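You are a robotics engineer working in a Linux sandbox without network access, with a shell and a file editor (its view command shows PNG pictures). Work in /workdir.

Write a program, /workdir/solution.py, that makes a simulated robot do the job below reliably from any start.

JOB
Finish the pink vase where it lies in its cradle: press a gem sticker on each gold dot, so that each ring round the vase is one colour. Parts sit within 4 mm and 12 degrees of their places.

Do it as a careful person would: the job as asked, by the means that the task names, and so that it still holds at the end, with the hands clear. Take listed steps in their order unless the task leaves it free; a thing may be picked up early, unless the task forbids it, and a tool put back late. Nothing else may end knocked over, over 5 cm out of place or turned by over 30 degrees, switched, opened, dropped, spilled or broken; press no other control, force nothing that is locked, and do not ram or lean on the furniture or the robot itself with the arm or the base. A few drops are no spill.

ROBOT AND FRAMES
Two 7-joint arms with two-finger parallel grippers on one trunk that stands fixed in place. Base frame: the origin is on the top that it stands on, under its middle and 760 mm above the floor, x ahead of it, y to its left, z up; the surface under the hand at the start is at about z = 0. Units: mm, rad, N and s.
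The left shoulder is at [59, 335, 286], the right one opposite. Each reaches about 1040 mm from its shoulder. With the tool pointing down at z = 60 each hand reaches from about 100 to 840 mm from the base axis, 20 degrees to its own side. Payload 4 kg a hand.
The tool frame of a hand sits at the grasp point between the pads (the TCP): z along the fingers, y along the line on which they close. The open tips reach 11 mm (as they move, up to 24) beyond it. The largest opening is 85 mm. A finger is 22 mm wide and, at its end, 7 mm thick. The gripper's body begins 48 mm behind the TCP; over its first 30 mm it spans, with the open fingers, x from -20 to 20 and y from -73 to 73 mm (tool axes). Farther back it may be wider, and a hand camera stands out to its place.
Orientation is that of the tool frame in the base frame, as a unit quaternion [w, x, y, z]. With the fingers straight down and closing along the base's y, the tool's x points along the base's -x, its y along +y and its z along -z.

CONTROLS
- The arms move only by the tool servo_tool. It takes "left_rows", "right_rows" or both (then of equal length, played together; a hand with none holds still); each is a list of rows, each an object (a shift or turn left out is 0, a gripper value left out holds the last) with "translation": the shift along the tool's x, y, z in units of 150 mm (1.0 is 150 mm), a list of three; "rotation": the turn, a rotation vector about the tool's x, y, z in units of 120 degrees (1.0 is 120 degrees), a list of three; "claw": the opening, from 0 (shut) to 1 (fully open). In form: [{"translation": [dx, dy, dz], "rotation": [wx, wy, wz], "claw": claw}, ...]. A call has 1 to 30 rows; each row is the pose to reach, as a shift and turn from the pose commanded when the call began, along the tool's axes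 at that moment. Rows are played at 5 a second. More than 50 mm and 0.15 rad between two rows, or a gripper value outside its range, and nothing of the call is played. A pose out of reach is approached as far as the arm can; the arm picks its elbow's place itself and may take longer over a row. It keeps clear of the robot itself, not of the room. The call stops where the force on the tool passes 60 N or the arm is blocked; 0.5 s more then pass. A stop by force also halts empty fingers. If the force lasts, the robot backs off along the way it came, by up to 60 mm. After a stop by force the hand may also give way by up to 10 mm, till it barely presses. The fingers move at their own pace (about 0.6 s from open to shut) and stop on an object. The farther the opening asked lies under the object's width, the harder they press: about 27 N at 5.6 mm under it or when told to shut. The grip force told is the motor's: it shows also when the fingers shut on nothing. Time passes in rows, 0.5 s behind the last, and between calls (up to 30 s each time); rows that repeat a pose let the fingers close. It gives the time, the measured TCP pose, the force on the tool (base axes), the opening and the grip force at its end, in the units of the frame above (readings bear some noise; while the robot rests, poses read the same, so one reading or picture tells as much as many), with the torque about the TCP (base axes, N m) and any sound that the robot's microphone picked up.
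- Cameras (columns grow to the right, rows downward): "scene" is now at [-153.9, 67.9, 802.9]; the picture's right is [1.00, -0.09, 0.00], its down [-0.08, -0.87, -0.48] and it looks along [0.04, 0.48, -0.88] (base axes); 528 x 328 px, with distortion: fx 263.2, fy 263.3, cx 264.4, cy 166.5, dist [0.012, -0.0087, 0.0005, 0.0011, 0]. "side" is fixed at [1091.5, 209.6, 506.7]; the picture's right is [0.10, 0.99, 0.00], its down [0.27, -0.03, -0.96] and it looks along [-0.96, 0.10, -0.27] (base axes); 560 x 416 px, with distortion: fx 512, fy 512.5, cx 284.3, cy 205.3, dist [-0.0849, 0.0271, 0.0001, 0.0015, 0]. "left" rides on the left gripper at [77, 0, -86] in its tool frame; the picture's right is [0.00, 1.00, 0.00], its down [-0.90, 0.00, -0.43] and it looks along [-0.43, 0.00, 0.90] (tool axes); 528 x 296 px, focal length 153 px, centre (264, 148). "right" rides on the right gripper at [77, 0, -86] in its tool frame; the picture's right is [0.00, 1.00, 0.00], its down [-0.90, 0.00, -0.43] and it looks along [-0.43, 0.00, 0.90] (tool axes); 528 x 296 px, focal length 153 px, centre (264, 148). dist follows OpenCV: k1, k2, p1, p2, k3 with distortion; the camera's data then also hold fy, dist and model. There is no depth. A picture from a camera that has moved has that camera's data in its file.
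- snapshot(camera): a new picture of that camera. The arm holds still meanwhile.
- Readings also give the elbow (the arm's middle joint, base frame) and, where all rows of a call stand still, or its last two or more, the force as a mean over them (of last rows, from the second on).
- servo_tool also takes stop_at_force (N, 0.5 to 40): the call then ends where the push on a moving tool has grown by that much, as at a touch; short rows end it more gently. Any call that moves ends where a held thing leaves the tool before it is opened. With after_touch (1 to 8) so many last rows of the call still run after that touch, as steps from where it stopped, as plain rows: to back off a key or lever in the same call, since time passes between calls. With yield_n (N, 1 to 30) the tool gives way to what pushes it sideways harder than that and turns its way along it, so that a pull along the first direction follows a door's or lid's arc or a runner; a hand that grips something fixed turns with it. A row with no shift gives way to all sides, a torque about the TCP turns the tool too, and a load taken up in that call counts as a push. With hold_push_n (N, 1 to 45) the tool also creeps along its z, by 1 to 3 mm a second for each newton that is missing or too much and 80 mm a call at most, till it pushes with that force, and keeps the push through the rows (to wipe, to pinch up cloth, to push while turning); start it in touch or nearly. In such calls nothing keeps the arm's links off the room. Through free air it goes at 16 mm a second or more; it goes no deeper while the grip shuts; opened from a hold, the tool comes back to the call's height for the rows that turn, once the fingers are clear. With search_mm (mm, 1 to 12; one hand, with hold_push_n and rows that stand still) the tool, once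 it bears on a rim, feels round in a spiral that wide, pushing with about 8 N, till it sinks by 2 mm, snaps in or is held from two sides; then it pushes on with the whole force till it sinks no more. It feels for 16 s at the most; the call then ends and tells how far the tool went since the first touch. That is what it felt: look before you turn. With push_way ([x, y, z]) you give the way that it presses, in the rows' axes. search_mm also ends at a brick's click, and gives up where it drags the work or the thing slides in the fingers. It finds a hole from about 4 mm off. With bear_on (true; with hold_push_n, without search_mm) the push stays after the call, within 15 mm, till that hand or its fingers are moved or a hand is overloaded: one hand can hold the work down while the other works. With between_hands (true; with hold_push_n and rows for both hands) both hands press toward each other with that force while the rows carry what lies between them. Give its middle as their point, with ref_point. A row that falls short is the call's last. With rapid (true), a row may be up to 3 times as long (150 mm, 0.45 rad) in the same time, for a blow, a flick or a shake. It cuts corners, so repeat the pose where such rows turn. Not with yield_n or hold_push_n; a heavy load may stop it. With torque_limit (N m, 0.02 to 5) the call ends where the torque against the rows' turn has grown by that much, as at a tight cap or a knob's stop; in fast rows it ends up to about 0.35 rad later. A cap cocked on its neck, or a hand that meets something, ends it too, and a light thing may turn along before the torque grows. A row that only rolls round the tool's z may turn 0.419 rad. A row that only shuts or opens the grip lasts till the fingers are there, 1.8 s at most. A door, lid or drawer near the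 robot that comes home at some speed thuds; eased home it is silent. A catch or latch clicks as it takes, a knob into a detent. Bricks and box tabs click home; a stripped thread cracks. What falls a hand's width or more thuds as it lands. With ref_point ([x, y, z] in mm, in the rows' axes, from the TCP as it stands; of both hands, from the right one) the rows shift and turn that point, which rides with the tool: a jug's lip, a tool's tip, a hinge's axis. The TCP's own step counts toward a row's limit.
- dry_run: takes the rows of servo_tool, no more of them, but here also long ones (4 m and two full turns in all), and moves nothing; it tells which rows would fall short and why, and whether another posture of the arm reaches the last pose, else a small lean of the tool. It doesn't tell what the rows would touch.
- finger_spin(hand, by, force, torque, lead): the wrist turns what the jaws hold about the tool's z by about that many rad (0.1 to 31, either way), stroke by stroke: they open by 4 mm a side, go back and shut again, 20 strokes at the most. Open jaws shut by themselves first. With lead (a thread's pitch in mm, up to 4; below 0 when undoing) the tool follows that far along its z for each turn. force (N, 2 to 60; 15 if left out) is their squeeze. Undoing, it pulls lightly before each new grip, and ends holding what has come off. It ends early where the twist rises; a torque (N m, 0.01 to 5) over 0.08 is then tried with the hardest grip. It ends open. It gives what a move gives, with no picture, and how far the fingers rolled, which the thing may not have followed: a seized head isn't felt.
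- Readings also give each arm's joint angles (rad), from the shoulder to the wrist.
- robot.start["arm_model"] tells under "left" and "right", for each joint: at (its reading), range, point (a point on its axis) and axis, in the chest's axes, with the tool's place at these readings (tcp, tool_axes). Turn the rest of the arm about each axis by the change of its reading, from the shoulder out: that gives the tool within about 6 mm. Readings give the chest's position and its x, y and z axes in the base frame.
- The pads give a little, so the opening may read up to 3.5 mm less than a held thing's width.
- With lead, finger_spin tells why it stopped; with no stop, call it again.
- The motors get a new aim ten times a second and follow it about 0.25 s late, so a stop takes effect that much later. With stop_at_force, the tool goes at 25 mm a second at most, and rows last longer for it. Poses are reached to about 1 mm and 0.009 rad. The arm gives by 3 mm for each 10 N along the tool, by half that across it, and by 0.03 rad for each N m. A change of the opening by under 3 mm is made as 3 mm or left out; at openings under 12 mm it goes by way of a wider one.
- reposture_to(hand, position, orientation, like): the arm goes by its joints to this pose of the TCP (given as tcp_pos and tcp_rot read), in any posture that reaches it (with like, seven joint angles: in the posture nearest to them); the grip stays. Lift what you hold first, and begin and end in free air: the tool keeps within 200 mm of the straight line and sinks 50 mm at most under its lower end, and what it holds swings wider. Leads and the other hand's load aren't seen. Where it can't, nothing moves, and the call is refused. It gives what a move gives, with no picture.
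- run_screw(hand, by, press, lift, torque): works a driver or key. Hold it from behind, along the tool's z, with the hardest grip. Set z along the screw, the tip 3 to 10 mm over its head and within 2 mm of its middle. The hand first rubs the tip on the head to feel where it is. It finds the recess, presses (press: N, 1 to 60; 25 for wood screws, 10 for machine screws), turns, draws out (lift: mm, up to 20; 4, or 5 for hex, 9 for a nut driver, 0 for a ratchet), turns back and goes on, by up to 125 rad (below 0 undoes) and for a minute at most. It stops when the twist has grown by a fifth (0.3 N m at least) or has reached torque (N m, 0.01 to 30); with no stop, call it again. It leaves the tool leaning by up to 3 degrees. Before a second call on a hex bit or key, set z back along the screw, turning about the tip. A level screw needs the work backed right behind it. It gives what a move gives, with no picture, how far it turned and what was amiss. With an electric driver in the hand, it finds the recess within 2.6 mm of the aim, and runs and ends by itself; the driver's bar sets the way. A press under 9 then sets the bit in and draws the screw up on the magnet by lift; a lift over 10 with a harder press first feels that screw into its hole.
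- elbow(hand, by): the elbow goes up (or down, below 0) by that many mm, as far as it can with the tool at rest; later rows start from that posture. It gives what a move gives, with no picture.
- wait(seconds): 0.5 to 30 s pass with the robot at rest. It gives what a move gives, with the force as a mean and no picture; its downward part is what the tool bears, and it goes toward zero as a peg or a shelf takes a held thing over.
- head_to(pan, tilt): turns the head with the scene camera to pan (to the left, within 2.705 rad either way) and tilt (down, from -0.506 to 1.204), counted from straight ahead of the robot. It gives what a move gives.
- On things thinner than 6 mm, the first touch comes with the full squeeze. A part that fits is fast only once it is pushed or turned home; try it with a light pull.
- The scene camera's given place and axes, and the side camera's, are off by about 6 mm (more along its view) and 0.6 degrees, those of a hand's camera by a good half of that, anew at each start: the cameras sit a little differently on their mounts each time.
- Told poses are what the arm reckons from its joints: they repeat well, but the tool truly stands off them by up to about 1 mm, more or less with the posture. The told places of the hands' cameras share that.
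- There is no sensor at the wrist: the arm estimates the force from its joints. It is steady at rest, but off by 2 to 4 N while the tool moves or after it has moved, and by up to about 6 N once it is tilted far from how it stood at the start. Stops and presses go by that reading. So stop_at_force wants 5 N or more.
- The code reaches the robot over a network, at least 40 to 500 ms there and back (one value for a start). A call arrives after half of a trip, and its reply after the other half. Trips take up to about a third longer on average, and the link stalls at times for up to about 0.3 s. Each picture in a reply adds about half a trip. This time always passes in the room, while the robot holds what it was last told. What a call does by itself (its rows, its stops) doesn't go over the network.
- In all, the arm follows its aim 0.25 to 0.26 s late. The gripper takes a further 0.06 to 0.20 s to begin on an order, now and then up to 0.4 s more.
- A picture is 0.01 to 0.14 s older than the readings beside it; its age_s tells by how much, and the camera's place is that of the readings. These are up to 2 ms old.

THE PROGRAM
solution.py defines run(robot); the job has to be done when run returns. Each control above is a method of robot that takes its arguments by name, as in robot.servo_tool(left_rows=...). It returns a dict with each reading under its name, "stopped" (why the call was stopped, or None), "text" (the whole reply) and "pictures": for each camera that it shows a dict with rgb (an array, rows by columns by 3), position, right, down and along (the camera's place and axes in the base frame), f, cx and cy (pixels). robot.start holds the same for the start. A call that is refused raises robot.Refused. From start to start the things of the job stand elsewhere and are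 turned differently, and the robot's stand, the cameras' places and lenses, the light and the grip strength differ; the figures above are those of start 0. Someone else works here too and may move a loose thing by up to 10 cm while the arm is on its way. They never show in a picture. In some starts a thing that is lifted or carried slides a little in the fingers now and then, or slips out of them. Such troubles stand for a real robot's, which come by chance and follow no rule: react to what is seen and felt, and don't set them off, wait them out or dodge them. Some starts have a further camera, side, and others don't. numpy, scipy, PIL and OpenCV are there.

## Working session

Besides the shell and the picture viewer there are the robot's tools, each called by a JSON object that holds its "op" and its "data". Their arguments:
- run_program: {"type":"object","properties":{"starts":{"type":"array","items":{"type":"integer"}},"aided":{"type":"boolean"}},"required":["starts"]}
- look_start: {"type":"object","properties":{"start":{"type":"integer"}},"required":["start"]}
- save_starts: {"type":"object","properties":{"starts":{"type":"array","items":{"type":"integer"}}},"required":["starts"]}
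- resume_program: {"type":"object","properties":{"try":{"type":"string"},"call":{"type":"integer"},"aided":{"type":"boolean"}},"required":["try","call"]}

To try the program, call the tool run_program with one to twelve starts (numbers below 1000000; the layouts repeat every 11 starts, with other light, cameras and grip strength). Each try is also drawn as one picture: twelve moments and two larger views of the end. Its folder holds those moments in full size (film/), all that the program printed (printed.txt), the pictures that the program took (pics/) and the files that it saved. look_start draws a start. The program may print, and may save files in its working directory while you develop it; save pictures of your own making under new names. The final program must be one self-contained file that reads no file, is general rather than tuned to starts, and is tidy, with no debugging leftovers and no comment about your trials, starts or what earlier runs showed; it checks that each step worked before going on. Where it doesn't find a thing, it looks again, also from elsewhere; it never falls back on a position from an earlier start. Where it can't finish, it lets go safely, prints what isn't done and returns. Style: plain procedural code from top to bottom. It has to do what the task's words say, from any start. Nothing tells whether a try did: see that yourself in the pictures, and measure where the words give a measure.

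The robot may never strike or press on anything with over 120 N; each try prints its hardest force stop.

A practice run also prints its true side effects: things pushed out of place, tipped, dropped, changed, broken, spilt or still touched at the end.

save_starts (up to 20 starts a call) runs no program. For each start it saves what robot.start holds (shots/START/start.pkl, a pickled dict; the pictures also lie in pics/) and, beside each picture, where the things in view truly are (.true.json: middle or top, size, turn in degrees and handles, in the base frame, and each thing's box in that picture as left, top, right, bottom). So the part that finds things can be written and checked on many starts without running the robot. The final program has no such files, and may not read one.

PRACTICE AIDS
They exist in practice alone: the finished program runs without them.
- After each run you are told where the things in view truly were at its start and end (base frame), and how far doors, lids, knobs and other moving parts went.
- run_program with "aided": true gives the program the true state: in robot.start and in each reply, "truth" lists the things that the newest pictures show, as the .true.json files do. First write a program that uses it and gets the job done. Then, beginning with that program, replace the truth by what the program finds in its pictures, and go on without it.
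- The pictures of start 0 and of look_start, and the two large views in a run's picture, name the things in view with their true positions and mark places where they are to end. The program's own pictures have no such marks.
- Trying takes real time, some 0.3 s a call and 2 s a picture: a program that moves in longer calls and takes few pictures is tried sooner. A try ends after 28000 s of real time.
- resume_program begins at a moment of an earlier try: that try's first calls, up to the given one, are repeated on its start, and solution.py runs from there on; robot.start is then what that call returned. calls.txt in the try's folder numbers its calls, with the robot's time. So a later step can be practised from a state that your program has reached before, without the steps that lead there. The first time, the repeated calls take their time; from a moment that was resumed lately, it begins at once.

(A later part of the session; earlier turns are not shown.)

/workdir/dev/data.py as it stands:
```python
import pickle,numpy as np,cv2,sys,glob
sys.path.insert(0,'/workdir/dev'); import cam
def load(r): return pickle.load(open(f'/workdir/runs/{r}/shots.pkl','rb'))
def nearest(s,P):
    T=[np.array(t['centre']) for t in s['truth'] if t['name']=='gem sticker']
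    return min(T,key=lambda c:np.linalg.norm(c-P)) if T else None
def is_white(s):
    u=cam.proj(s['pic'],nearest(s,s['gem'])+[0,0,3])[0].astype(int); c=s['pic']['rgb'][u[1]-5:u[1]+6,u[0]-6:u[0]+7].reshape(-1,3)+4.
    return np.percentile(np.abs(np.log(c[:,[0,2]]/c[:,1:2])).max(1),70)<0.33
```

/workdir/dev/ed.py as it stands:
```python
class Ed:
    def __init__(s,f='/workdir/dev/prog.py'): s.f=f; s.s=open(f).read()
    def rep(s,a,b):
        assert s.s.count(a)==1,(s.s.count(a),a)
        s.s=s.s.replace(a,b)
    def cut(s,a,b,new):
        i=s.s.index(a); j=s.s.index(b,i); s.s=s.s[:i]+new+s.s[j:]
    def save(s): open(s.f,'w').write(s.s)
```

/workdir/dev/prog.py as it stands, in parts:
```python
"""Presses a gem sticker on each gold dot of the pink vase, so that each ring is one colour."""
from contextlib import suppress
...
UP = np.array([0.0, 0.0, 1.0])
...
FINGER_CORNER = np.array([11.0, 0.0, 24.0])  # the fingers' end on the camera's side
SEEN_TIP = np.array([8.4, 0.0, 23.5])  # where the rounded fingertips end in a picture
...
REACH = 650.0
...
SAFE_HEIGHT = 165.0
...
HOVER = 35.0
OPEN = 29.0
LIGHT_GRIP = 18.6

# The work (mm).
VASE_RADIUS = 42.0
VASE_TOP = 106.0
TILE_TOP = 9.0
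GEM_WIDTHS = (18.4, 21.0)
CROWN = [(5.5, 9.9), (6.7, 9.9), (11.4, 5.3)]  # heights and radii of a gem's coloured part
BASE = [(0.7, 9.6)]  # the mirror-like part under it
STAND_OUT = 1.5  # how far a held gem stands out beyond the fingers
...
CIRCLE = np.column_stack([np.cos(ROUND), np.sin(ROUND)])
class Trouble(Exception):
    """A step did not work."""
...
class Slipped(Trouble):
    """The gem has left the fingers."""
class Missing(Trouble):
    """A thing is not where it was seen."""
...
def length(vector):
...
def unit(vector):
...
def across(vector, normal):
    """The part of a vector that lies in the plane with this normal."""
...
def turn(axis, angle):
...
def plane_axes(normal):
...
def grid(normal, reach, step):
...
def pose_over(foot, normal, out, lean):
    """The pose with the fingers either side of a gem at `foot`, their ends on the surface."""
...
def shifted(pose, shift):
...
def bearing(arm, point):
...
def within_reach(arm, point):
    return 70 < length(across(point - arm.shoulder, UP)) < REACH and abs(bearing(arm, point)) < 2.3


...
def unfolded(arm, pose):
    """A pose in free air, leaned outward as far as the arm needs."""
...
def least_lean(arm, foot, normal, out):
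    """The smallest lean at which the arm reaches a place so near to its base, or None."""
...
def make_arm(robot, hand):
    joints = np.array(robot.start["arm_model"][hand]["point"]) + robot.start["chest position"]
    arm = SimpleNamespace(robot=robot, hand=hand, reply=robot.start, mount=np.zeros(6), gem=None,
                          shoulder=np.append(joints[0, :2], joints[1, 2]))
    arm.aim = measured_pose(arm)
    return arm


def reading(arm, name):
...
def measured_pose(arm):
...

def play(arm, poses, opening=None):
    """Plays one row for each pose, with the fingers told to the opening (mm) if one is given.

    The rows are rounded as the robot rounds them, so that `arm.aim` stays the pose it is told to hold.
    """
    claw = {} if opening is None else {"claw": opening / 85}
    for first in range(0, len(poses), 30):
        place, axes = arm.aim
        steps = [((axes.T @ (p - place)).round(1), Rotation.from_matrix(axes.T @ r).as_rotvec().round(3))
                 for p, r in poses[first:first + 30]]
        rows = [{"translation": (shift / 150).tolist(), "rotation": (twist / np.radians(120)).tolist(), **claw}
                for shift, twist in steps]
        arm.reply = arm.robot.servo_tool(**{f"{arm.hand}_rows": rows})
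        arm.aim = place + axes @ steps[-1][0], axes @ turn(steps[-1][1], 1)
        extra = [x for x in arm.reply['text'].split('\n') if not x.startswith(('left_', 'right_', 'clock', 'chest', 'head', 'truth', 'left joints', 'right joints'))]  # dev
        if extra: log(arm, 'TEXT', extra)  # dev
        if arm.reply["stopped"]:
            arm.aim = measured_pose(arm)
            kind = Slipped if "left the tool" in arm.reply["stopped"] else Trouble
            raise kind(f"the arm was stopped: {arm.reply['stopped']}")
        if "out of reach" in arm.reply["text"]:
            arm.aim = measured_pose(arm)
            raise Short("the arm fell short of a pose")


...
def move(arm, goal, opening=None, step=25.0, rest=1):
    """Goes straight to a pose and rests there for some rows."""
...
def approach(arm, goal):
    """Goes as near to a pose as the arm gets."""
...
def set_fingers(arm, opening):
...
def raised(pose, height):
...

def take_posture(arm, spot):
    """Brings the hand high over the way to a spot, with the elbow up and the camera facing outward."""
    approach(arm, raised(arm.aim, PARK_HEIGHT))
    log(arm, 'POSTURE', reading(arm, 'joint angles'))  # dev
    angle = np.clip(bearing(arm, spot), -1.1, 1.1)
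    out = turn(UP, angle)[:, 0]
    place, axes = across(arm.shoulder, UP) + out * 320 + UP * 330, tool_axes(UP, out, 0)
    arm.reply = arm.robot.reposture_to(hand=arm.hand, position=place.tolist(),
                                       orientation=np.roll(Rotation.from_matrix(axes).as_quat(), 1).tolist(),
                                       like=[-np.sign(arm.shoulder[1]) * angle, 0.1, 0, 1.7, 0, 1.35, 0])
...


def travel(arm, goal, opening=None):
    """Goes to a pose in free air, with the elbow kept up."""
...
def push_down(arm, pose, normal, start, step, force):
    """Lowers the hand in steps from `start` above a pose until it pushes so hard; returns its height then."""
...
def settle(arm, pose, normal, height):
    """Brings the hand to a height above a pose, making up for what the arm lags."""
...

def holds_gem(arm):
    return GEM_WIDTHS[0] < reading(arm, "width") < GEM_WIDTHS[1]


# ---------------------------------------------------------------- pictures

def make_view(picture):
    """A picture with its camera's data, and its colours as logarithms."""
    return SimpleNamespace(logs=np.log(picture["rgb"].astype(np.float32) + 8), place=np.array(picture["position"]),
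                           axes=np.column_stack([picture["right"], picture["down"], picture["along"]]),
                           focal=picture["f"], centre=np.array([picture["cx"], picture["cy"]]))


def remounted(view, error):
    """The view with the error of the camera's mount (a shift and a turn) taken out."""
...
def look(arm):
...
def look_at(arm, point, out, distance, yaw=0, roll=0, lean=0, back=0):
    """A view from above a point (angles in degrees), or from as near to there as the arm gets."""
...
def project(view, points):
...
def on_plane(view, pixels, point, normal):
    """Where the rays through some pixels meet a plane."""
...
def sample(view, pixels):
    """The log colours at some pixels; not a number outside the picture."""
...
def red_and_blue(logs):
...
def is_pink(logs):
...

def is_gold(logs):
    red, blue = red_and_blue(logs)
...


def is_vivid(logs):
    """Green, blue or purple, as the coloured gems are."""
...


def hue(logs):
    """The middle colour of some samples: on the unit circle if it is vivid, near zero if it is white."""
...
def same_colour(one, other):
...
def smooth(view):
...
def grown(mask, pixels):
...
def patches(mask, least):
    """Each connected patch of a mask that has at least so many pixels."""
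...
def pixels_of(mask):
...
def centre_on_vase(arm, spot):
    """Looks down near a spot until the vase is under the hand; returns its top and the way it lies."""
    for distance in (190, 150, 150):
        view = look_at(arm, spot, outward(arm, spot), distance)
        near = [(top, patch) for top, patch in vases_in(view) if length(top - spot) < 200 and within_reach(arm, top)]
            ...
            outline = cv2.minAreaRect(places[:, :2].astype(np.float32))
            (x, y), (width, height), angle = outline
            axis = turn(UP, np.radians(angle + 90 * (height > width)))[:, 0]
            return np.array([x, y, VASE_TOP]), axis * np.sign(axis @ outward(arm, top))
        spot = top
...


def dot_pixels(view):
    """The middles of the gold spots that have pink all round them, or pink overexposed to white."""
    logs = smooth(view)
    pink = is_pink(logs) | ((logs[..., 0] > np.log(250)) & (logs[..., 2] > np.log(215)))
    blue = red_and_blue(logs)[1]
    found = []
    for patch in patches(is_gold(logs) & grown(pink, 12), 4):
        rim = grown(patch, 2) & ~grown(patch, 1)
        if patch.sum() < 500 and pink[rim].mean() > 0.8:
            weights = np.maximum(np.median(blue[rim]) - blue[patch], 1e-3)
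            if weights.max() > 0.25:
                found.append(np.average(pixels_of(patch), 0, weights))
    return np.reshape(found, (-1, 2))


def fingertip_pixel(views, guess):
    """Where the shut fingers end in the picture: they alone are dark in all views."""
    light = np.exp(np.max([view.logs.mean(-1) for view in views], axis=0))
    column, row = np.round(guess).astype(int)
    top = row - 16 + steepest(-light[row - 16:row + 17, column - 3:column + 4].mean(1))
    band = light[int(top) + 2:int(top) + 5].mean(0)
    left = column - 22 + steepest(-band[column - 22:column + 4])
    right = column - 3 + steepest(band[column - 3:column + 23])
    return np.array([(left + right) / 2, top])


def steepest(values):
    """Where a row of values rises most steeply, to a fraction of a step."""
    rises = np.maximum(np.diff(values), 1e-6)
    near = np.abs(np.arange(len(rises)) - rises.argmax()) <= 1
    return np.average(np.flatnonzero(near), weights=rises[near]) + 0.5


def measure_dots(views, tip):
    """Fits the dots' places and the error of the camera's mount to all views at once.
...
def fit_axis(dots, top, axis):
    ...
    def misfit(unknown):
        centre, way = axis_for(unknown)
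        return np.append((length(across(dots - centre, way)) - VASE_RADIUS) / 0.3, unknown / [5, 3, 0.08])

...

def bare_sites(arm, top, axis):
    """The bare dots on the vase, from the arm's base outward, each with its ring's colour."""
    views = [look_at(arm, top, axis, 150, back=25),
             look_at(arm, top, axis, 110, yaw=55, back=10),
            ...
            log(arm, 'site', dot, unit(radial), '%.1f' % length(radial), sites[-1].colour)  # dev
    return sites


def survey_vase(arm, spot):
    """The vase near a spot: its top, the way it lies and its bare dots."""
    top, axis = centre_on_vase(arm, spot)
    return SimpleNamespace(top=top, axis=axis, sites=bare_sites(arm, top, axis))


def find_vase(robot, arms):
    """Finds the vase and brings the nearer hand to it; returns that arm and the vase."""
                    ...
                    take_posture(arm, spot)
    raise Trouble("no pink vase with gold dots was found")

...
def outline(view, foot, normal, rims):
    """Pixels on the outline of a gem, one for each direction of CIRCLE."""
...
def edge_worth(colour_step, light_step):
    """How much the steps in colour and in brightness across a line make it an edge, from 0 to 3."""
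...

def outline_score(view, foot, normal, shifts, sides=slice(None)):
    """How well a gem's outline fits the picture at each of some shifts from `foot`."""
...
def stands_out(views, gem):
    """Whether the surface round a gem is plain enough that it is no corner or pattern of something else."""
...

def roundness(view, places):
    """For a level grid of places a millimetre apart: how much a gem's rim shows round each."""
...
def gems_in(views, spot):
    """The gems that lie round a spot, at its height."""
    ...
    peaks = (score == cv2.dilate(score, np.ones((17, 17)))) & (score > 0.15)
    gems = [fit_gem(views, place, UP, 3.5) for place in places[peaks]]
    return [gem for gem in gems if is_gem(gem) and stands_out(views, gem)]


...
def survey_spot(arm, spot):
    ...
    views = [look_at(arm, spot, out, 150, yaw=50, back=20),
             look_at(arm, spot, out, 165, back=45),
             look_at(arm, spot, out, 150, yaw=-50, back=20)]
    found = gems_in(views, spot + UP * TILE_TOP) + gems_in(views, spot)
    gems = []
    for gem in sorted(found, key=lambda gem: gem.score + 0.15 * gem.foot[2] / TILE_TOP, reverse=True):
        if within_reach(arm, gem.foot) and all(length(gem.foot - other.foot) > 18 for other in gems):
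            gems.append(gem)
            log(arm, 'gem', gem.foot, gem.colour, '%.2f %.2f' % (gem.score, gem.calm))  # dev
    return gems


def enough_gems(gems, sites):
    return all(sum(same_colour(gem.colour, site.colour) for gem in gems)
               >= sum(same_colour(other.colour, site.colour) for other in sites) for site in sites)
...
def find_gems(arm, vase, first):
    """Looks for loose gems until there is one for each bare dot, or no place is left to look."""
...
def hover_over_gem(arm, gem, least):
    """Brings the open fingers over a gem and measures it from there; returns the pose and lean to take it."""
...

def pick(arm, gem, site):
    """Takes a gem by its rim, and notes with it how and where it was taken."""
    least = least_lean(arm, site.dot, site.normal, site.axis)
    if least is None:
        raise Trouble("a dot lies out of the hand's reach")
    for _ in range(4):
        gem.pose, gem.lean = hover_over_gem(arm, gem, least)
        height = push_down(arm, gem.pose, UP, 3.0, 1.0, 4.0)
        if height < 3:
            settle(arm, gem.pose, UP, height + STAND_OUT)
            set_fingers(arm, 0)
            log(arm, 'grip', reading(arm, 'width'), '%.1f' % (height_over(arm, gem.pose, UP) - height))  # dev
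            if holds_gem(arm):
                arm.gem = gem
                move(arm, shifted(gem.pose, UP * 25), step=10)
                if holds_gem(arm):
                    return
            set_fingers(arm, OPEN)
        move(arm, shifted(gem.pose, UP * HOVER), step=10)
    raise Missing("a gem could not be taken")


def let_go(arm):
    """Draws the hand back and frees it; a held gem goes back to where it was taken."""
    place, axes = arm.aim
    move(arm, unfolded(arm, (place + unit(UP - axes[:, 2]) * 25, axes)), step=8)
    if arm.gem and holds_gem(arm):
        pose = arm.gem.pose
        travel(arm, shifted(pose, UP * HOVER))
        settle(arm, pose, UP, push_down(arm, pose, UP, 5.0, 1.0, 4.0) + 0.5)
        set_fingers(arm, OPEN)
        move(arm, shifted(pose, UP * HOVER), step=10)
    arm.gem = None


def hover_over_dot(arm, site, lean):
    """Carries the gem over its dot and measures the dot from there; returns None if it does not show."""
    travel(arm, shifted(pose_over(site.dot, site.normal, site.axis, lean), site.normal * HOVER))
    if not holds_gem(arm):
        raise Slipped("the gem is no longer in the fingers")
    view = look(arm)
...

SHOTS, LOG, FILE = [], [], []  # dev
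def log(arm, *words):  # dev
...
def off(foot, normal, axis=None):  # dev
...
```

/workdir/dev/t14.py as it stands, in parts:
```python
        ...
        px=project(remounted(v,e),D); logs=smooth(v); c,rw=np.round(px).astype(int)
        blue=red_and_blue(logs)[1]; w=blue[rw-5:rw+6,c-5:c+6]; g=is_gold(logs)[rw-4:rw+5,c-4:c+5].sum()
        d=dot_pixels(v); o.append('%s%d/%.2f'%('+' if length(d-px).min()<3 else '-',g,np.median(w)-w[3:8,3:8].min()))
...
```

View /workdir/dev/z.png

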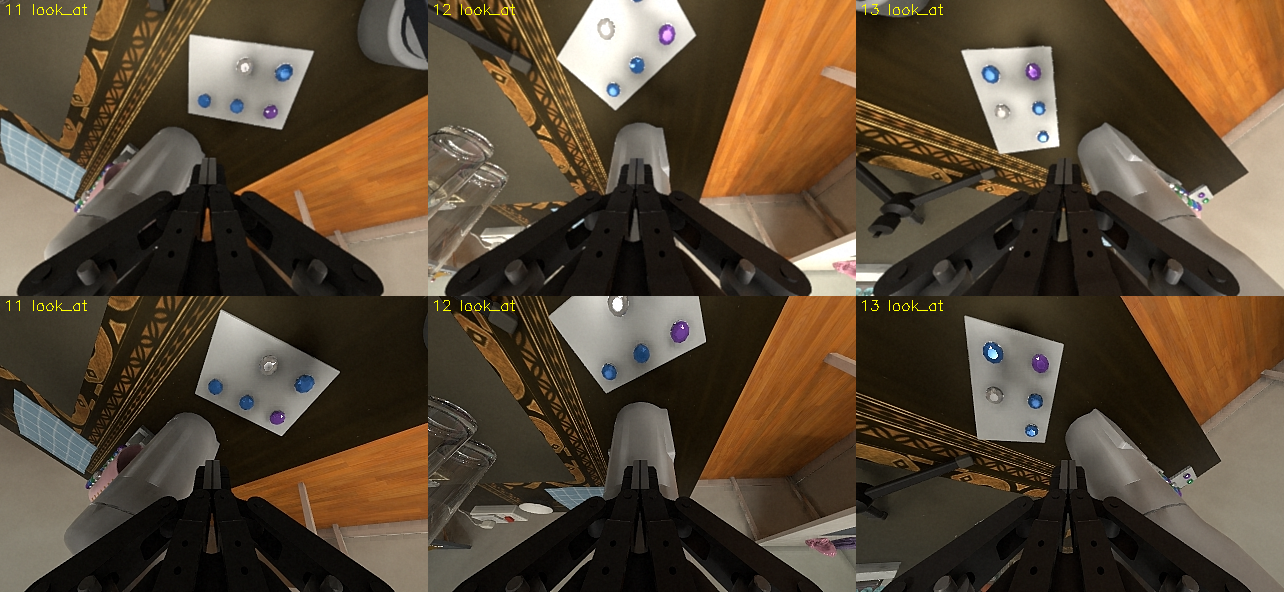

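```bash
cd /workdir/dev; cp prog.py prog_v1.py; python - <<'E'
from ed import *
e=Ed()
e.rep("LIGHT_GRIP = 18.6\n","LIGHT_SQUEEZE = 0.9  # how far under a gem's width a light grip is told to go\n")
e.rep('''    return 70 < length(across(point - arm.shoulder, UP)) < REACH and abs(bearing(arm, point)) < 2.3''',
'''    own_side = point[1] * np.sign(arm.shoulder[1]) > 40
    return own_side and 70 < length(across(point - arm.shoulder, UP)) < REACH and abs(bearing(arm, point)) < 2.3''')
e.cut('def play(arm','        arm.reply = arm.robot.servo_tool','''def play(arm, poses, opening=None):
    """Plays one row for each pose, with the fingers told to an opening (mm), or to one for each row.

    The rows are rounded as the robot rounds them, so that `arm.aim` stays the pose it is told to hold.
    """
    claws = [{} if width is None else {"claw": float(width) / 85} for width in np.broadcast_to(opening, len(poses))]
    for first in range(0, len(poses), 30):
        place, axes = arm.aim
        steps = [((axes.T @ (p - place)).round(1), Rotation.from_matrix(axes.T @ r).as_rotvec().round(3))
                 for p, r in poses[first:first + 30]]
        rows = [{"translation": (shift / 150).tolist(), "rotation": (twist / np.radians(120)).tolist(), **claw}
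                for (shift, twist), claw in zip(steps, claws[first:])]
''')
e.rep('''def holds_gem(arm):
    return GEM_WIDTHS[0] < reading(arm, "width") < GEM_WIDTHS[1]
''','''def holds_gem(arm):
    return GEM_WIDTHS[0] / 2 < reading(arm, "width") < GEM_WIDTHS[1]


def grip_rim(arm):
    """Shuts the fingers on a gem; unless they have it by its rim, they open again and False is returned."""
    with suppress(Slipped):
        set_fingers(arm, 0)
    log(arm, 'grip', reading(arm, 'width'))  # dev
    if GEM_WIDTHS[0] < reading(arm, "width") < GEM_WIDTHS[1]:
        return True
    set_fingers(arm, OPEN)
    return False
''')
e.cut('def is_gold','def is_vivid','')
e.cut('def dot_pixels','def measure_dots','''def dot_pixels(view):
    """The middles of the gold spots that have pink all round them, or pink overexposed to white."""
    logs = smooth(view)
    pink = is_pink(logs) | ((logs[..., 0] > np.log(250)) & (logs[..., 2] > np.log(215)))
    red, blue = red_and_blue(logs)
    share = cv2.blur(pink.astype(np.float32), (21, 21))
    yellowness = cv2.blur(blue * pink, (21, 21)) / np.maximum(share, 0.01) - blue
    found = []
    for patch in patches((yellowness > 0.19) & (red > 0.03) & (share > 0.2), 3):
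        rim = grown(patch, 2) & ~grown(patch, 1)
        if patch.sum() < 500 and pink[rim].mean() > 0.8 and yellowness[patch].max() > 0.26:
            found.append(np.average(pixels_of(patch), 0, yellowness[patch] - 0.15))
    return np.reshape(found, (-1, 2))


def fingertip_pixel(views, guess):
    """Where the slit between the shut fingers ends in the picture: they alone are dark in all views."""
    light = np.exp(np.max([view.logs.mean(-1) for view in views], axis=0))
    column, row = np.round(guess).astype(int)
    fall = -np.diff(light[row - 16:row + 17, column - 3:column + 4].mean(1))
    top = row - 15.5 + peak(fall)
    band = light[int(top) + 2:int(top) + 5, column - 13:column + 14].mean(0)
    return np.array([column - 13 + peak(np.sort(band)[6] - band), top])


def peak(values):
    """Where a row of values is highest, to a fraction of a step."""
    near = np.abs(np.arange(len(values)) - values.argmax()) <= 1
    return np.average(np.flatnonzero(near), weights=np.maximum(values[near], 1e-6))


''')
e.rep("return np.array([x, y, VASE_TOP]), axis * np.sign","return np.array([x, y, height]), axis * np.sign")
e.rep('''            (x, y), (width, height), angle = outline
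            axis = turn(UP, np.radians(angle + 90 * (height > width)))[:, 0]''','''            (x, y), sides, angle = outline
            axis = turn(UP, np.radians(angle + 90 * (sides[1] > sides[0])))[:, 0]''')
e.rep('''    for distance in (190, 150, 150):
''','''    height = spot[2]
    for distance in (190, 150, 150):
''')
e.rep("unknown / [5, 3, 0.08])","unknown / [4, 1, 0.05])")
e.cut('def bare_sites','    views = [look_at(arm, top, axis, 150','''def survey_vase(arm, spot):
    """The vase near a spot: its top, and its bare dots from the arm's base outward, each with its ring's colour."""
    take_posture(arm, spot)
    set_fingers(arm, 0)
    top, axis = centre_on_vase(arm, spot)
''')
e.cut('''    return sites


def survey_vase''','def find_vase','''    return SimpleNamespace(top=centre + UP * VASE_RADIUS, sites=sites)


''')
e.cut('''                take_posture(arm, spot)
                set_fingers(arm, 0)
                try:''','    raise Trouble("no pink','''                with suppress(Missing):
                    vase = survey_vase(arm, spot)
                    if vase.sites:
                        return arm, vase
                take_posture(arm, spot)
''')
e.cut('def outline_score','def roundness','''def outline_score(view, foot, normal, shifts):
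    """How well a gem's outline fits the picture at each of some shifts from `foot`."""
    middle = foot + normal * 6
    moved = (project(view, middle + shifts) - project(view, middle))[:, None]
    steps = []
    for rims, gap in ((CROWN, 1.2), (CROWN + BASE, 0.9)):
        edge = outline(view, foot, normal, rims) + moved
        steps.append(sample(view, edge - CIRCLE * gap) - sample(view, edge + CIRCLE * gap))
    return edge_worth(*steps).mean(1)


def fit_gem(views, foot, normal, reach):
    """The gem whose outline best fits the views near `foot`: its place, colour and the score of the fit."""
    shifts = grid(normal, reach, 0.5).reshape(-1, 3)
    scores = np.mean([outline_score(view, foot, normal, shifts) for view in views], axis=0)
    foot = foot + shifts[scores.argmax()]
    crown = foot + normal * 8.5 + grid(normal, 4.5, 1.5)
    colour = hue(np.array([sample(view, project(view, crown)) for view in views]))
    return SimpleNamespace(foot=foot, colour=colour, score=scores.max())


def is_white(gem):
    return length(gem.colour) < 0.35


def is_gem(gem):
    """A coloured gem shows a far clearer outline than a white one."""
    return gem.score > (0.55 if is_white(gem) else 2.0)


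def ring_round(view, foot):
    """The log colours of the level surface round a gem."""
    return sample(view, project(view, foot + 17 * CIRCLE @ plane_axes(UP)))


def clutter(views, foot):
    """How many edges there are round a place: the corners and patterns of other things have many."""
    rings = [ring_round(view, foot) for view in views]
    steps = rings - np.roll(rings, 1, axis=1)
    return edge_worth(steps, steps).mean()


''')
e.rep('''    gems = [fit_gem(views, place, UP, 3.5) for place in places[peaks]]
    return [gem for gem in gems if is_gem(gem) and stands_out(views, gem)]
''','''    gems = []
    for place in places[peaks]:
        showing = [view for view in views if np.isfinite(ring_round(view, place)).all()]
        if len(showing) >= 2:
            gem = fit_gem(showing, place, UP, 3.5)
            gem.clarity = gem.score - clutter(showing, gem.foot)
            if is_gem(gem) and gem.clarity > (0.4 if is_white(gem) else 1.8):
                gems.append(gem)
    return gems
''')
e.rep("look_at(arm, spot, out, 165, back=45)","look_at(arm, spot, out, 165, back=20)")
e.rep("key=lambda gem: gem.score + 0.15 * gem.foot[2] / TILE_TOP","key=lambda gem: gem.clarity + 0.15 * gem.foot[2] / TILE_TOP")
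e.rep("(gem.score, gem.calm))","(gem.score, gem.clarity))")
e.rep('''                break
    return gems
''','''                break
    return sorted(gems, key=lambda gem: gem.clarity, reverse=True)
''')
e.cut('def pick(arm','SHOTS, LOG, FILE','''def pick(arm, gem, site):
    """Takes a gem by its rim; returns the lean at which the hand holds it."""
    least = least_lean(arm, site.dot, site.normal, site.axis)
    if least is None:
        raise Trouble("a dot lies out of the hand's reach")
    for _ in range(4):
        pose, lean = hover_over_gem(arm, gem, least)
        arm.taken_at = pose
        height = push_down(arm, pose, UP, 3.0, 1.0, 4.0)
        if height < 3:
            settle(arm, pose, UP, height + STAND_OUT)
            if grip_rim(arm):
                move(arm, shifted(pose, UP * 25), step=10)
                return lean
        move(arm, shifted(pose, UP * HOVER), step=10)
    raise Missing("a gem could not be taken")


def let_go(arm):
    """Draws the hand back and frees it; a gem that it still holds goes back to where it was taken."""
    with suppress(Slipped):
        place, axes = arm.aim
        approach(arm, unfolded(arm, (place + unit(UP - axes[:, 2]) * 25, axes)))
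        if holds_gem(arm):
            pose = arm.taken_at
            travel(arm, shifted(pose, UP * HOVER))
            settle(arm, pose, UP, push_down(arm, pose, UP, 7.0, 1.0, 4.0) + 0.5)
            set_fingers(arm, OPEN)
    approach(arm, unfolded(arm, raised(arm.aim, SAFE_HEIGHT)))


def hover_over_dot(arm, site, lean):
    """Carries the gem over its dot, and returns the dot's place as measured from there."""
    travel(arm, shifted(pose_over(site.dot, site.normal, site.axis, lean), site.normal * HOVER))
    if not holds_gem(arm):
        raise Slipped("the gem is no longer in the fingers")
    view = look(arm)
    dots = on_plane(view, dot_pixels(view), site.dot, site.normal)
    log(arm, 'dot', *[d - site.dot for d in dots if length(d - site.dot) < 8])  # dev
    near = dots[length(dots - site.dot) < 5]
    if not len(near):
        raise Missing("a dot is not where it was seen")
    return near[0]


def press_and_open(arm, pose, normal, height):
    """Presses the gem on in a light grip and opens while still sinking, so that the fingers do not peel it off."""
    light = reading(arm, "width") - LIGHT_SQUEEZE
    sinking = [shifted(pose, normal * (height - depth)) for depth in (-0.5, 0, 0.5, 1, 1.5, 2, 2.5, 3, 3)]
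    try:
        move(arm, shifted(pose, normal * (height + 1.8)))
        move(arm, shifted(pose, normal * (height + 1.0)), light, rest=3)
        play(arm, sinking, [light] * 5 + [OPEN] * 4)
    except Slipped:
        set_fingers(arm, OPEN)


def take_again(arm, pose, dot, site, height):
    """Takes the gem that lies between the open fingers off the vase."""
    for lower in (0, 0.8, 1.6):
        miss = fit_gem([look(arm)], dot, site.normal, 7).foot - dot
        centred = shifted(pose, site.axis * (miss @ site.axis))
        settle(arm, centred, site.normal, height - lower)
        if grip_rim(arm):
            move(arm, shifted(centred, site.normal * (height + 8)), step=2)
            return
    raise Slipped("the gem could not be taken again")


def stick(arm, site, lean):
    """Sticks the held gem on its dot, and takes it off again until it holds there.

    A gem that has not stuck slides down against the lower finger when the fingers open.
    """
    normal, side = site.normal, np.cross(site.normal, site.axis)
    for attempt in range(8):
        dot = hover_over_dot(arm, site, lean)
        pose = pose_over(dot, normal, site.axis, lean)
        height = push_down(arm, pose, normal, 7.0, 0.8, 4.0)
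        press_and_open(arm, pose, normal, height)
        slide = (fit_gem([look(arm)], dot, normal, 7).foot - measured_pose(arm)[0]) @ side
        log(arm, 'released h %.1f slide %.1f' % (height, slide), 'true', off(dot, normal, site.axis))  # dev
        if abs(slide) < 2.5:
            move(arm, shifted(pose, normal * 16), step=6)
            move(arm, shifted(pose, normal * HOVER), rest=2)
            gem = fit_gem([look(arm)], dot, normal, 7)
            log(arm, 'done %.1f %.1f %.2f' % ((gem.foot - dot) @ side, (gem.foot - dot) @ site.axis, gem.score), 'true', off(dot, normal, site.axis))  # dev
            if not is_gem(gem):
                raise Slipped("the gem did not stay on the vase")
            if length(gem.foot - dot) < 2.3 + 0.2 * attempt:
                return
            move(arm, shifted(pose, normal * 16))
            settle(arm, pose, normal, 2.0)
        take_again(arm, pose, dot, site, np.clip(height + 0.2, 0, 1.6))
    raise Trouble("a gem does not stick")


# ---------------------------------------------------------------- the job

def fill_sites(arm, vase, spots):
    """Looks for loose gems, first at some spots, and sets one on each bare dot for which there is one."""
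    gems = find_gems(arm, vase, spots)
    for site in vase.sites:
        gem = next((gem for gem in gems if same_colour(gem.colour, site.colour)), None)
        if gem is not None:
            log(arm, 'GEM', gem.foot, site.dot)  # dev
            gems = [other for other in gems if other is not gem]
            spots.insert(0, gem.foot)
            stick(arm, site, pick(arm, gem, site))
            spots.pop(0)


def finish_vase(arm, vase):
    """Fills the bare dots and surveys the vase again until none is left; returns how many are still bare."""
    spots = []
    for _ in range(6):
        try:
            fill_sites(arm, vase, spots)
        except Trouble as trouble:
            print(f"Looking again: {trouble}.")
            log(arm, 'TROUBLE', trouble)  # dev
            spots.append(measured_pose(arm)[0])
            let_go(arm)
        vase = survey_vase(arm, vase.top)
        if not vase.sites:
            break
    return len(vase.sites)


def run(robot):
    arms = [make_arm(robot, hand) for hand in ("left", "right")]
    try:
        bare = finish_vase(*find_vase(robot, arms))
        print(f"Not done: {bare} gold dots are still bare." if bare else "Done: each gold dot has its gem.")
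    except (Trouble, robot.Refused) as trouble:
        print(f"Not done: the vase is unfinished, because {trouble}.")
        for arm in arms:
            with suppress(Trouble, robot.Refused):
                let_go(arm)
    pickle.dump(SHOTS, open('shots.pkl', 'wb'))  # dev


''')
e.rep("mount=np.zeros(6), gem=None,","mount=np.zeros(6), taken_at=None,")
e.save()
E
python t12.py 029_start{100,101,102,103,104,105,106,108,109,110,111} 030_start{107,108,113} 026_start8 | tr '\n' ' '; echo; sed -i 's/g=is_gold(logs)\[rw-4:rw+5,c-4:c+5\].sum()/g=0/' t14.py; python t14.py 030_start{101,104,106,107,108,113,114} 029_start{100,102,103,105,109,110,111}
```

```text
029_start100 [264.4  167.83] 029_start101 [261.22 161.71] 029_start102 [259.29 165.8 ] 029_start103 [264.41 165.34] 029_start104 [267.73 161.69] 029_start105 [264.57 164.78] 029_start106 [262.93 162.18] 029_start108 [262.04 164.28] 029_start109 [268.63 167.61] 029_start110 [262.12 163.5 ] 029_start111 [265.09 166.45] 030_start107 [264.63 168.31] 030_start108 [262.13 164.18] 030_start113 [258.32 157.75] 026_start8 [260.63 164.79] 
030_start101 11 [6, 6, 6, 6, 6, 6, 6, 6, 6, 6, 5] rms 0.05 [ 2.4   2.71 -5.89] [260.91 161.63] sway 0.6 +0/0.41 +0/0.40 +0/0.53 +0/0.41 -0/0.22 +0/0.63
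030_start104 11 [6, 6, 6, 6, 6, 6, 6, 6, 6, 6, 6] rms 0.05 [-3.08  1.99 -0.5 ] [267.79 161.58] sway 0.3 +0/0.61 +0/0.63 +0/0.69 +0/0.64 +0/0.37 +0/0.73
030_start106 11 [6, 6, 6, 6, 6, 6, 6, 6, 6, 6, 5] rms 0.05 [-0.09  1.63 -3.86] [262.85 161.83] sway 0.4 +0/0.33 +0/0.36 +0/0.55 +0/0.39 -0/0.17 +0/0.52
030_start107 11 [6, 6, 6, 6, 6, 6, 6, 6, 6, 6, 6] rms 0.08 [-0.15 -1.84  0.51] [264.63 168.31] sway 0.4 +0/0.63 +0/0.64 +0/0.63 +0/0.65 +0/0.41 +0/0.76
030_start108 11 [6, 6, 6, 5, 5, 6, 5, 6, 6, 6, 4] rms 0.04 [ 0.62  0.59 -1.24] [262.13 164.18] sway 0.4 +0/0.60 +0/0.67 +0/0.66 +0/0.67 +0/0.44 +0/0.74
030_start113 11 [6, 5, 6, 5, 6, 5, 6, 5, 5, 5, 5] rms 0.06 [ 4.3   7.17 -4.13] [258.32 157.75] sway 0.5 +0/0.47 +0/0.47 +0/0.62 +0/0.50 +0/0.26 +0/0.71
030_start114 11 [6, 6, 6, 6, 6, 6, 6, 6, 6, 6, 6] rms 0.06 [0.7  0.59 1.1 ] [264.27 163.57] sway 0.2 +0/0.67 +0/0.68 +0/0.64 +0/0.69 +0/0.40 +0/0.77
029_start100 11 [6, 6, 6, 6, 6, 6, 6, 6, 6, 6, 4] rms 0.06 [ 0.67 -1.78 -0.25] [264.4  167.83] sway 0.4 +0/0.39 +0/0.48 +0/0.52 -0/0.18 -0/0.25 +0/0.64
029_start102 11 [6, 6, 6, 6, 6, 5, 6, 6, 6, 6, 4] rms 0.06 [ 3.72 -0.11  4.8 ] [259.29 165.8 ] sway 0.4 +0/0.36 +0/0.36 +0/0.55 -0/0.17 -0/0.22 +0/0.64
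029_start103 11 [6, 6, 6, 6, 6, 6, 6, 6, 6, 6, 5] rms 0.06 [-0.39 -0.39  0.26] [264.41 165.34] sway 0.3 +0/0.64 +0/0.73 +0/0.66 -0/0.18 +0/0.44 +0/0.82
029_start105 11 [6, 6, 6, 6, 6, 6, 6, 6, 6, 6, 4] rms 0.07 [ 0.64 -0.39 -1.83] [264.57 164.78] sway 0.7 +0/0.74 +0/0.88 -0/0.55 -0/0.04 +0/0.46 +0/0.88
029_start109 11 [6, 6, 6, 6, 6, 6, 6, 6, 6, 6, 4] rms 0.08 [-3.64 -1.9   4.06] [268.63 167.61] sway 0.2 +0/0.49 +0/0.61 -0/0.05 -0/0.01 +0/0.29 +0/0.69
029_start110 11 [6, 6, 6, 6, 6, 6, 6, 6, 6, 6, 4] rms 0.05 [-0.17  1.32 -1.8 ] [262.12 163.5 ] sway 0.8 +0/0.77 +0/0.86 -0/0.68 -0/0.06 +0/0.51 +0/0.89
029_start111 11 [6, 6, 6, 6, 5, 6, 6, 5, 6, 6, 4] rms 0.06 [-1.54 -1.17 -2.83] [265.09 166.45] sway 0.5 +0/0.29 +0/0.38 +0/0.43 -0/0.09 -0/0.18 +0/0.54
```

```bash
cd /workdir/dev; cat > t15.py <<'E'
from data import *
from prog import *
import re
np.set_printoptions(precision=1,suppress=True,linewidth=220)
for r in sys.argv[1:]:
    S=load(r); L=open(f'../runs/{r}/log.txt').read().split('\n'); o=[]
    V=[make_view(s['pic']) for s in S[2:8]]; P,R=S[7]['pose']; dots,e=measure_dots(V,P+R@SEEN_TIP)
    for i,s in enumerate(S):
        if s['tag']=='hover_over_dot':
            v=remounted(make_view(s['pic']),e); P,R=s['pose']; c=P+R@FINGER_CORNER
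            N=[unit((d-[dots[:,0].max()/2+dots[:,0].min()/2,d[1],64])) for d in dots]
            k=np.argmin([length(d+n*35-c) for d,n in zip(dots,N)])
            m=on_plane(v,dot_pixels(v),dots[k],N[k])-dots[k]; o.append(str(length(m[length(m)<8])))
    G=[]
    for l in L:
        if ' spot ' in l:
            i=int(l.split()[1][1:]); spot=np.array(re.findall(r'\[(.*)\]',l)[0].split(),float)*[1,1,0]
            vs=[remounted(make_view(s['pic']),e) for s in S[i+1:i+4]]
            f=sorted(gems_in(vs,spot+UP*9)+gems_in(vs,spot),key=lambda g:g.clarity+.15*g.foot[2]/9,reverse=True); k=[]
            for g in f:
                if all(length(g.foot-h.foot)>18 for h in k): k.append(g)
            G.append('%d(%s)'%(len(k),' '.join('%.2f'%g.clarity+'t'*int(g.foot[2]<1) for g in k if g.clarity<2 or g.foot[2]<1)))
    print(r,*o,*G,flush=True)
E
ls -d ../runs/0{29,30}_start* | sed 's/.*\///' | grep -v 029_start107 | xargs -P 6 -n 3 python t15.py
```

```text
030_start104 [0.1] [1.1] [1.1] 10(0.79 0.70 0.51 0.51 0.44t) 11(0.58 0.73t 0.55 0.51 0.42 0.45t 0.42t)
030_start108 [0.7] [1.3] [2.1] 8(0.78 0.51 0.46) 10(0.72 0.51 0.44 0.50t 0.49t 0.40t)
029_start103 [0.4] [0.6] [1.] 10(0.72 0.45 0.58t 0.40 0.45t) 9(0.66 0.57 0.52 0.47t 0.46t)
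029_start100 [0.8] [0.7] [0.8] 10(0.62 0.61 0.52 0.44 0.40t) 7(0.69 0.67 0.49)
029_start110 [0.8] [0.9] [0.6] 12(0.80 0.70 0.60 0.56 0.48 0.45 0.41) 8(0.74 0.65 0.53 0.41) 12(0.73 0.54 0.50 0.46 0.46 0.41 0.54t 0.52t)
029_start106 10(0.70 0.60 0.60 0.58 0.50 0.47) 8(0.63 0.69t 0.47 0.61t 0.45) 12(0.79 0.64 0.54 0.54 0.46 0.45 0.42)
029_start104 10(0.80 0.70 0.51 0.50 0.48) 12(0.59 0.56 0.63t 0.47 0.44 0.46t 0.42t 0.40t)
029_start101 12(0.68 0.54 0.53 0.53 0.51 0.49 0.48) 10(0.74t 0.53 0.49 0.45 0.44t 0.42t)
029_start108 [0.5] [1.4] [2.5] 7(0.75 0.44t) 9(0.69 0.48 0.61t 0.47t 0.47t)
030_start106 [0.2] [2.1] [1.5] 10(0.70 0.63 0.75t 0.52 0.51 0.44) 7(0.71 0.70t 0.65t 0.45) 13(0.72 0.72 0.58 0.53 0.52 0.50 0.46 0.46t)
029_start111 [0.1] [0.7] [1.4] 10(0.73 0.56 0.51 0.50 0.50) 8(0.76 0.71 0.67 0.53)
030_start113 [0.6] 10(0.78 0.67 0.64 0.53 0.48t) 8(0.79 0.52 0.60t 0.40) 5(0.48 0.47 0.42 0.41 0.42t) 0()
029_start105 [0.3] [0.8] [0.7] 13(0.83 0.60 0.56 0.56 0.48 0.48 0.42 0.40t) 11(0.68 0.65 0.55 0.43 0.42 0.42t 0.42t)
029_start109 [0.4] [0.2] [0.1] 10(0.76 0.61 0.44 0.46t 0.41t) 10(0.60 0.66t 0.47 0.44 0.41 0.40t)
029_start102 [0.5] [0.5] [0.4] 10(0.77 0.47 0.46 0.47t 0.43t) 9(0.68 0.73t 0.57 0.46t 0.41t) 9(0.62 0.51 0.63t 0.40 0.41t)
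030_start107 [0.6] [2.8] 12(0.73 0.58 0.53 0.53 0.51 0.45 0.43) 12(0.65 0.61 0.52 0.49 0.43 0.46t 0.43t 0.42t)
030_start101 [0.4] [1.] [0.7] 12(0.63 0.53 0.52 0.51 0.51 0.51 0.49) 10(0.61 0.54 0.51 0.44 0.42 0.44t)
030_start114 [0.3] [0.6] [1.3] 12(0.88 0.66 0.58 0.56 0.51 0.50 0.51t) 11(0.73 0.70 0.62 0.51 0.63t 0.45t 0.42t)
```

```bash
cd /workdir/dev; python - <<'E'
from ed import *
e=Ed()
e.rep('''            gem.clarity = gem.score - clutter(showing, gem.foot)
            if is_gem(gem) and gem.clarity > (0.4 if is_white(gem) else 1.8):
''','''            edges = clutter(showing, gem.foot)
            gem.clarity = gem.score - edges
            if is_gem(gem) and edges < (0.3 if is_white(gem) else gem.score - 1.8):
''')
e.save()
E
sed -i "s/'%.2f'%g.clarity+/'%.2f-%.2f'%(g.score,g.score-g.clarity)+/" t15.py
ls -d ../runs/0{29,30}_start* | sed 's/.*\///' | grep -v 029_start107 | xargs -P 6 -n 3 python t15.py | sed 's/\[[^]]*\] //g'
```

```text
030_start108 6(0.94-0.16) 5(0.94-0.22)
030_start104 6(0.96-0.16) 5(0.78-0.26)
029_start103 6(0.96-0.24) 4()
029_start100 6(0.83-0.21) 5(0.89-0.22)
029_start106 5(0.78-0.18) 4(0.82-0.19) 6(0.88-0.09)
029_start110 6(0.98-0.17) 5(1.01-0.26) 5(0.94-0.21)
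029_start104 6(0.96-0.16) 5(0.82-0.26)
029_start101 6(0.83-0.15) 5(0.75-0.26)
030_start106 5(0.71-0.19) 4(0.90-0.19) 6(0.81-0.08)
029_start108 6(0.93-0.18) 5(0.90-0.21)
029_start111 6(0.89-0.15) 5(0.91-0.20)
030_start113 6(0.92-0.14) 5(0.94-0.15) 0() 0()
029_start105 6(1.03-0.20) 5(0.97-0.30)
029_start109 6(0.92-0.17) 5(0.85-0.25)
030_start101 6(0.78-0.14) 5(0.76-0.25)
030_start107 6(0.90-0.17) 5(0.86-0.20)
029_start102 6(0.95-0.18) 5(0.86-0.17) 5(0.80-0.18)
030_start114 6(1.03-0.15) 5(0.94-0.20)
```

```bash
cd /workdir/dev; cat > t16.py <<'E'
from data import *
from prog import *
import re
out=[]
for r in sys.argv[1:]:
    S=load(r); L=open(f'../runs/{r}/log.txt').read().split('\n')
    V=[make_view(s['pic']) for s in S[2:8]]; P,R=S[7]['pose']; dots,e=measure_dots(V,P+R@SEEN_TIP)
    for l in L:
        if ' spot ' in l:
            i=int(l.split()[1][1:]); spot=np.array(re.findall(r'\[(.*)\]',l)[0].split(),float)*[1,1,0]
            vs=[remounted(make_view(s['pic']),e) for s in S[i+1:i+4]]
            T=np.array([t['centre'] for s in S[i+1:i+4] for t in s['truth'] if t['name']=='gem sticker']+[[0,0,999]])
            for h in (9,0):
                places=spot+UP*h+grid(UP,130,1); score=np.mean([roundness(v,places) for v in vs],0)
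                peaks=(score==cv2.dilate(score,np.ones((17,17))))&(score>.15)
                for p,rs in zip(places[peaks],score[peaks]):
                    sh=[v for v in vs if np.isfinite(ring_round(v,p)).all()]
                    if len(sh)<2: continue
                    g=fit_gem(sh,p,UP,3.5); d=length((T-g.foot)[:,:2]).min()
                    if not is_white(g) or g.score<.5 or (3<d<19) or (d<3 and h==0): continue
                    E=[]
                    for v in sh:
                        st=[]
                        for rims,gap in ((CROWN,1.2),(CROWN+BASE,.9)):
                            ed=outline(v,g.foot,UP,rims); st.append(sample(v,ed-CIRCLE*gap)-sample(v,ed+CIRCLE*gap))
                        E.append(edge_worth(*st))
                    rings=np.array([ring_round(v,g.foot) for v in sh]); stp=rings-np.roll(rings,1,1); W=edge_worth(stp,stp)
                    inner=np.array([sample(v,project(v,g.foot+UP*8+grid(UP,5,1.25))) for v in sh]).mean(-1)
                    out.append(dict(r=r,true=d<3,h=h,score=g.score,round=rs,clut=W.mean(),med=np.median(W),low=np.percentile(np.mean(E,0),20),minview=np.mean(E,1).min(),
                        tex=np.nanmean(np.nanstd(inner,(1,2))),col=length(g.colour),dark=np.nanmean(inner)-np.nanmean(rings),spread=np.nanmean(np.nanstd(rings.mean(-1),1))))
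pickle.dump(out,open('/tmp/w_%s.pkl'%sys.argv[1],'wb'))
E
rm -f /tmp/w_*.pkl; ls -d ../runs/0{29,30}_start* | sed 's/.*\///' | grep -v 029_start107 | xargs -P 6 -n 3 python t16.py; python - <<'E'
import glob,pickle,numpy as np
np.set_printoptions(precision=2,suppress=True,linewidth=220)
O=[o for f in glob.glob('/tmp/w_*.pkl') for o in pickle.load(open(f,'rb'))]
T=[o for o in O if o['true']]; F=[o for o in O if not o['true']]; print(len(T),len(F))
for k in ('score','round','clut','med','low','minview','tex','col','dark','spread'): print(k,np.percentile([o[k] for o in T],[0,5,50,95,100]),np.percentile([o[k] for o in F],[0,1,5,50,95,99,100]))
for name,f in dict(a=lambda o:o['clut']/o['score'],b=lambda o:o['clut']/o['low'],c=lambda o:o['spread'],d=lambda o:o['clut']/o['round']).items(): print(name,np.sort([f(o) for o in T])[-5:],np.sort([f(o) for o in F])[:8])
E
```

```text
40 1548
score [0.71 0.76 0.9  1.01 1.03] [0.5  0.53 0.61 0.96 1.46 1.6  1.81]
round [0.23 0.28 0.41 0.58 0.64] [0.15 0.16 0.19 0.31 0.54 0.64 0.71]
clut [0.08 0.14 0.19 0.26 0.3 ] [0.31 0.39 0.46 0.74 1.05 1.18 1.57]
med [0.07 0.1  0.16 0.27 0.28] [0.1  0.15 0.22 0.47 0.87 1.07 1.62]
low [0.53 0.57 0.77 0.93 0.94] [0.05 0.08 0.12 0.46 0.98 1.15 1.42]
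minview [0.49 0.57 0.7  0.91 0.91] [0.16 0.31 0.47 0.86 1.33 1.46 1.77]
tex [0.1  0.11 0.17 0.24 0.25] [0.01 0.02 0.02 0.07 0.26 0.43 0.73]
col [0.02 0.03 0.11 0.22 0.23] [0.   0.05 0.07 0.15 0.28 0.33 0.35]
dark [-0.04 -0.01  0.04  0.19  0.24] [-0.47 -0.28 -0.06  0.49  0.91  1.1   1.21]
spread [0.03 0.06 0.08 0.15 0.29] [0.06 0.08 0.19 0.59 0.78 0.82 0.98]
a [0.32 0.32 0.33 0.34 0.34] [0.39 0.39 0.39 0.41 0.42 0.43 0.43 0.43]
b [0.37 0.38 0.41 0.45 0.5 ] [0.62 0.63 0.67 0.67 0.68 0.68 0.7  0.71]
c [0.14 0.14 0.14 0.28 0.29] [0.06 0.07 0.07 0.07 0.07 0.07 0.07 0.08]
d [0.76 0.78 0.89 0.91 1.12] [0.68 0.72 0.76 0.78 0.81 0.82 0.85 0.87]
```

```bash
cd /workdir/dev; python - <<'E'
from ed import *
e=Ed()
e.rep("edges < (0.3 if is_white(gem)","edges < (min(0.38, 0.42 * gem.score) if is_white(gem)")
e.save()
E
cp prog.py ../solution.py; python -m pyflakes prog.py 2>&1 | head; nproc
```

```text
python3.13: No module named pyflakes
2
```

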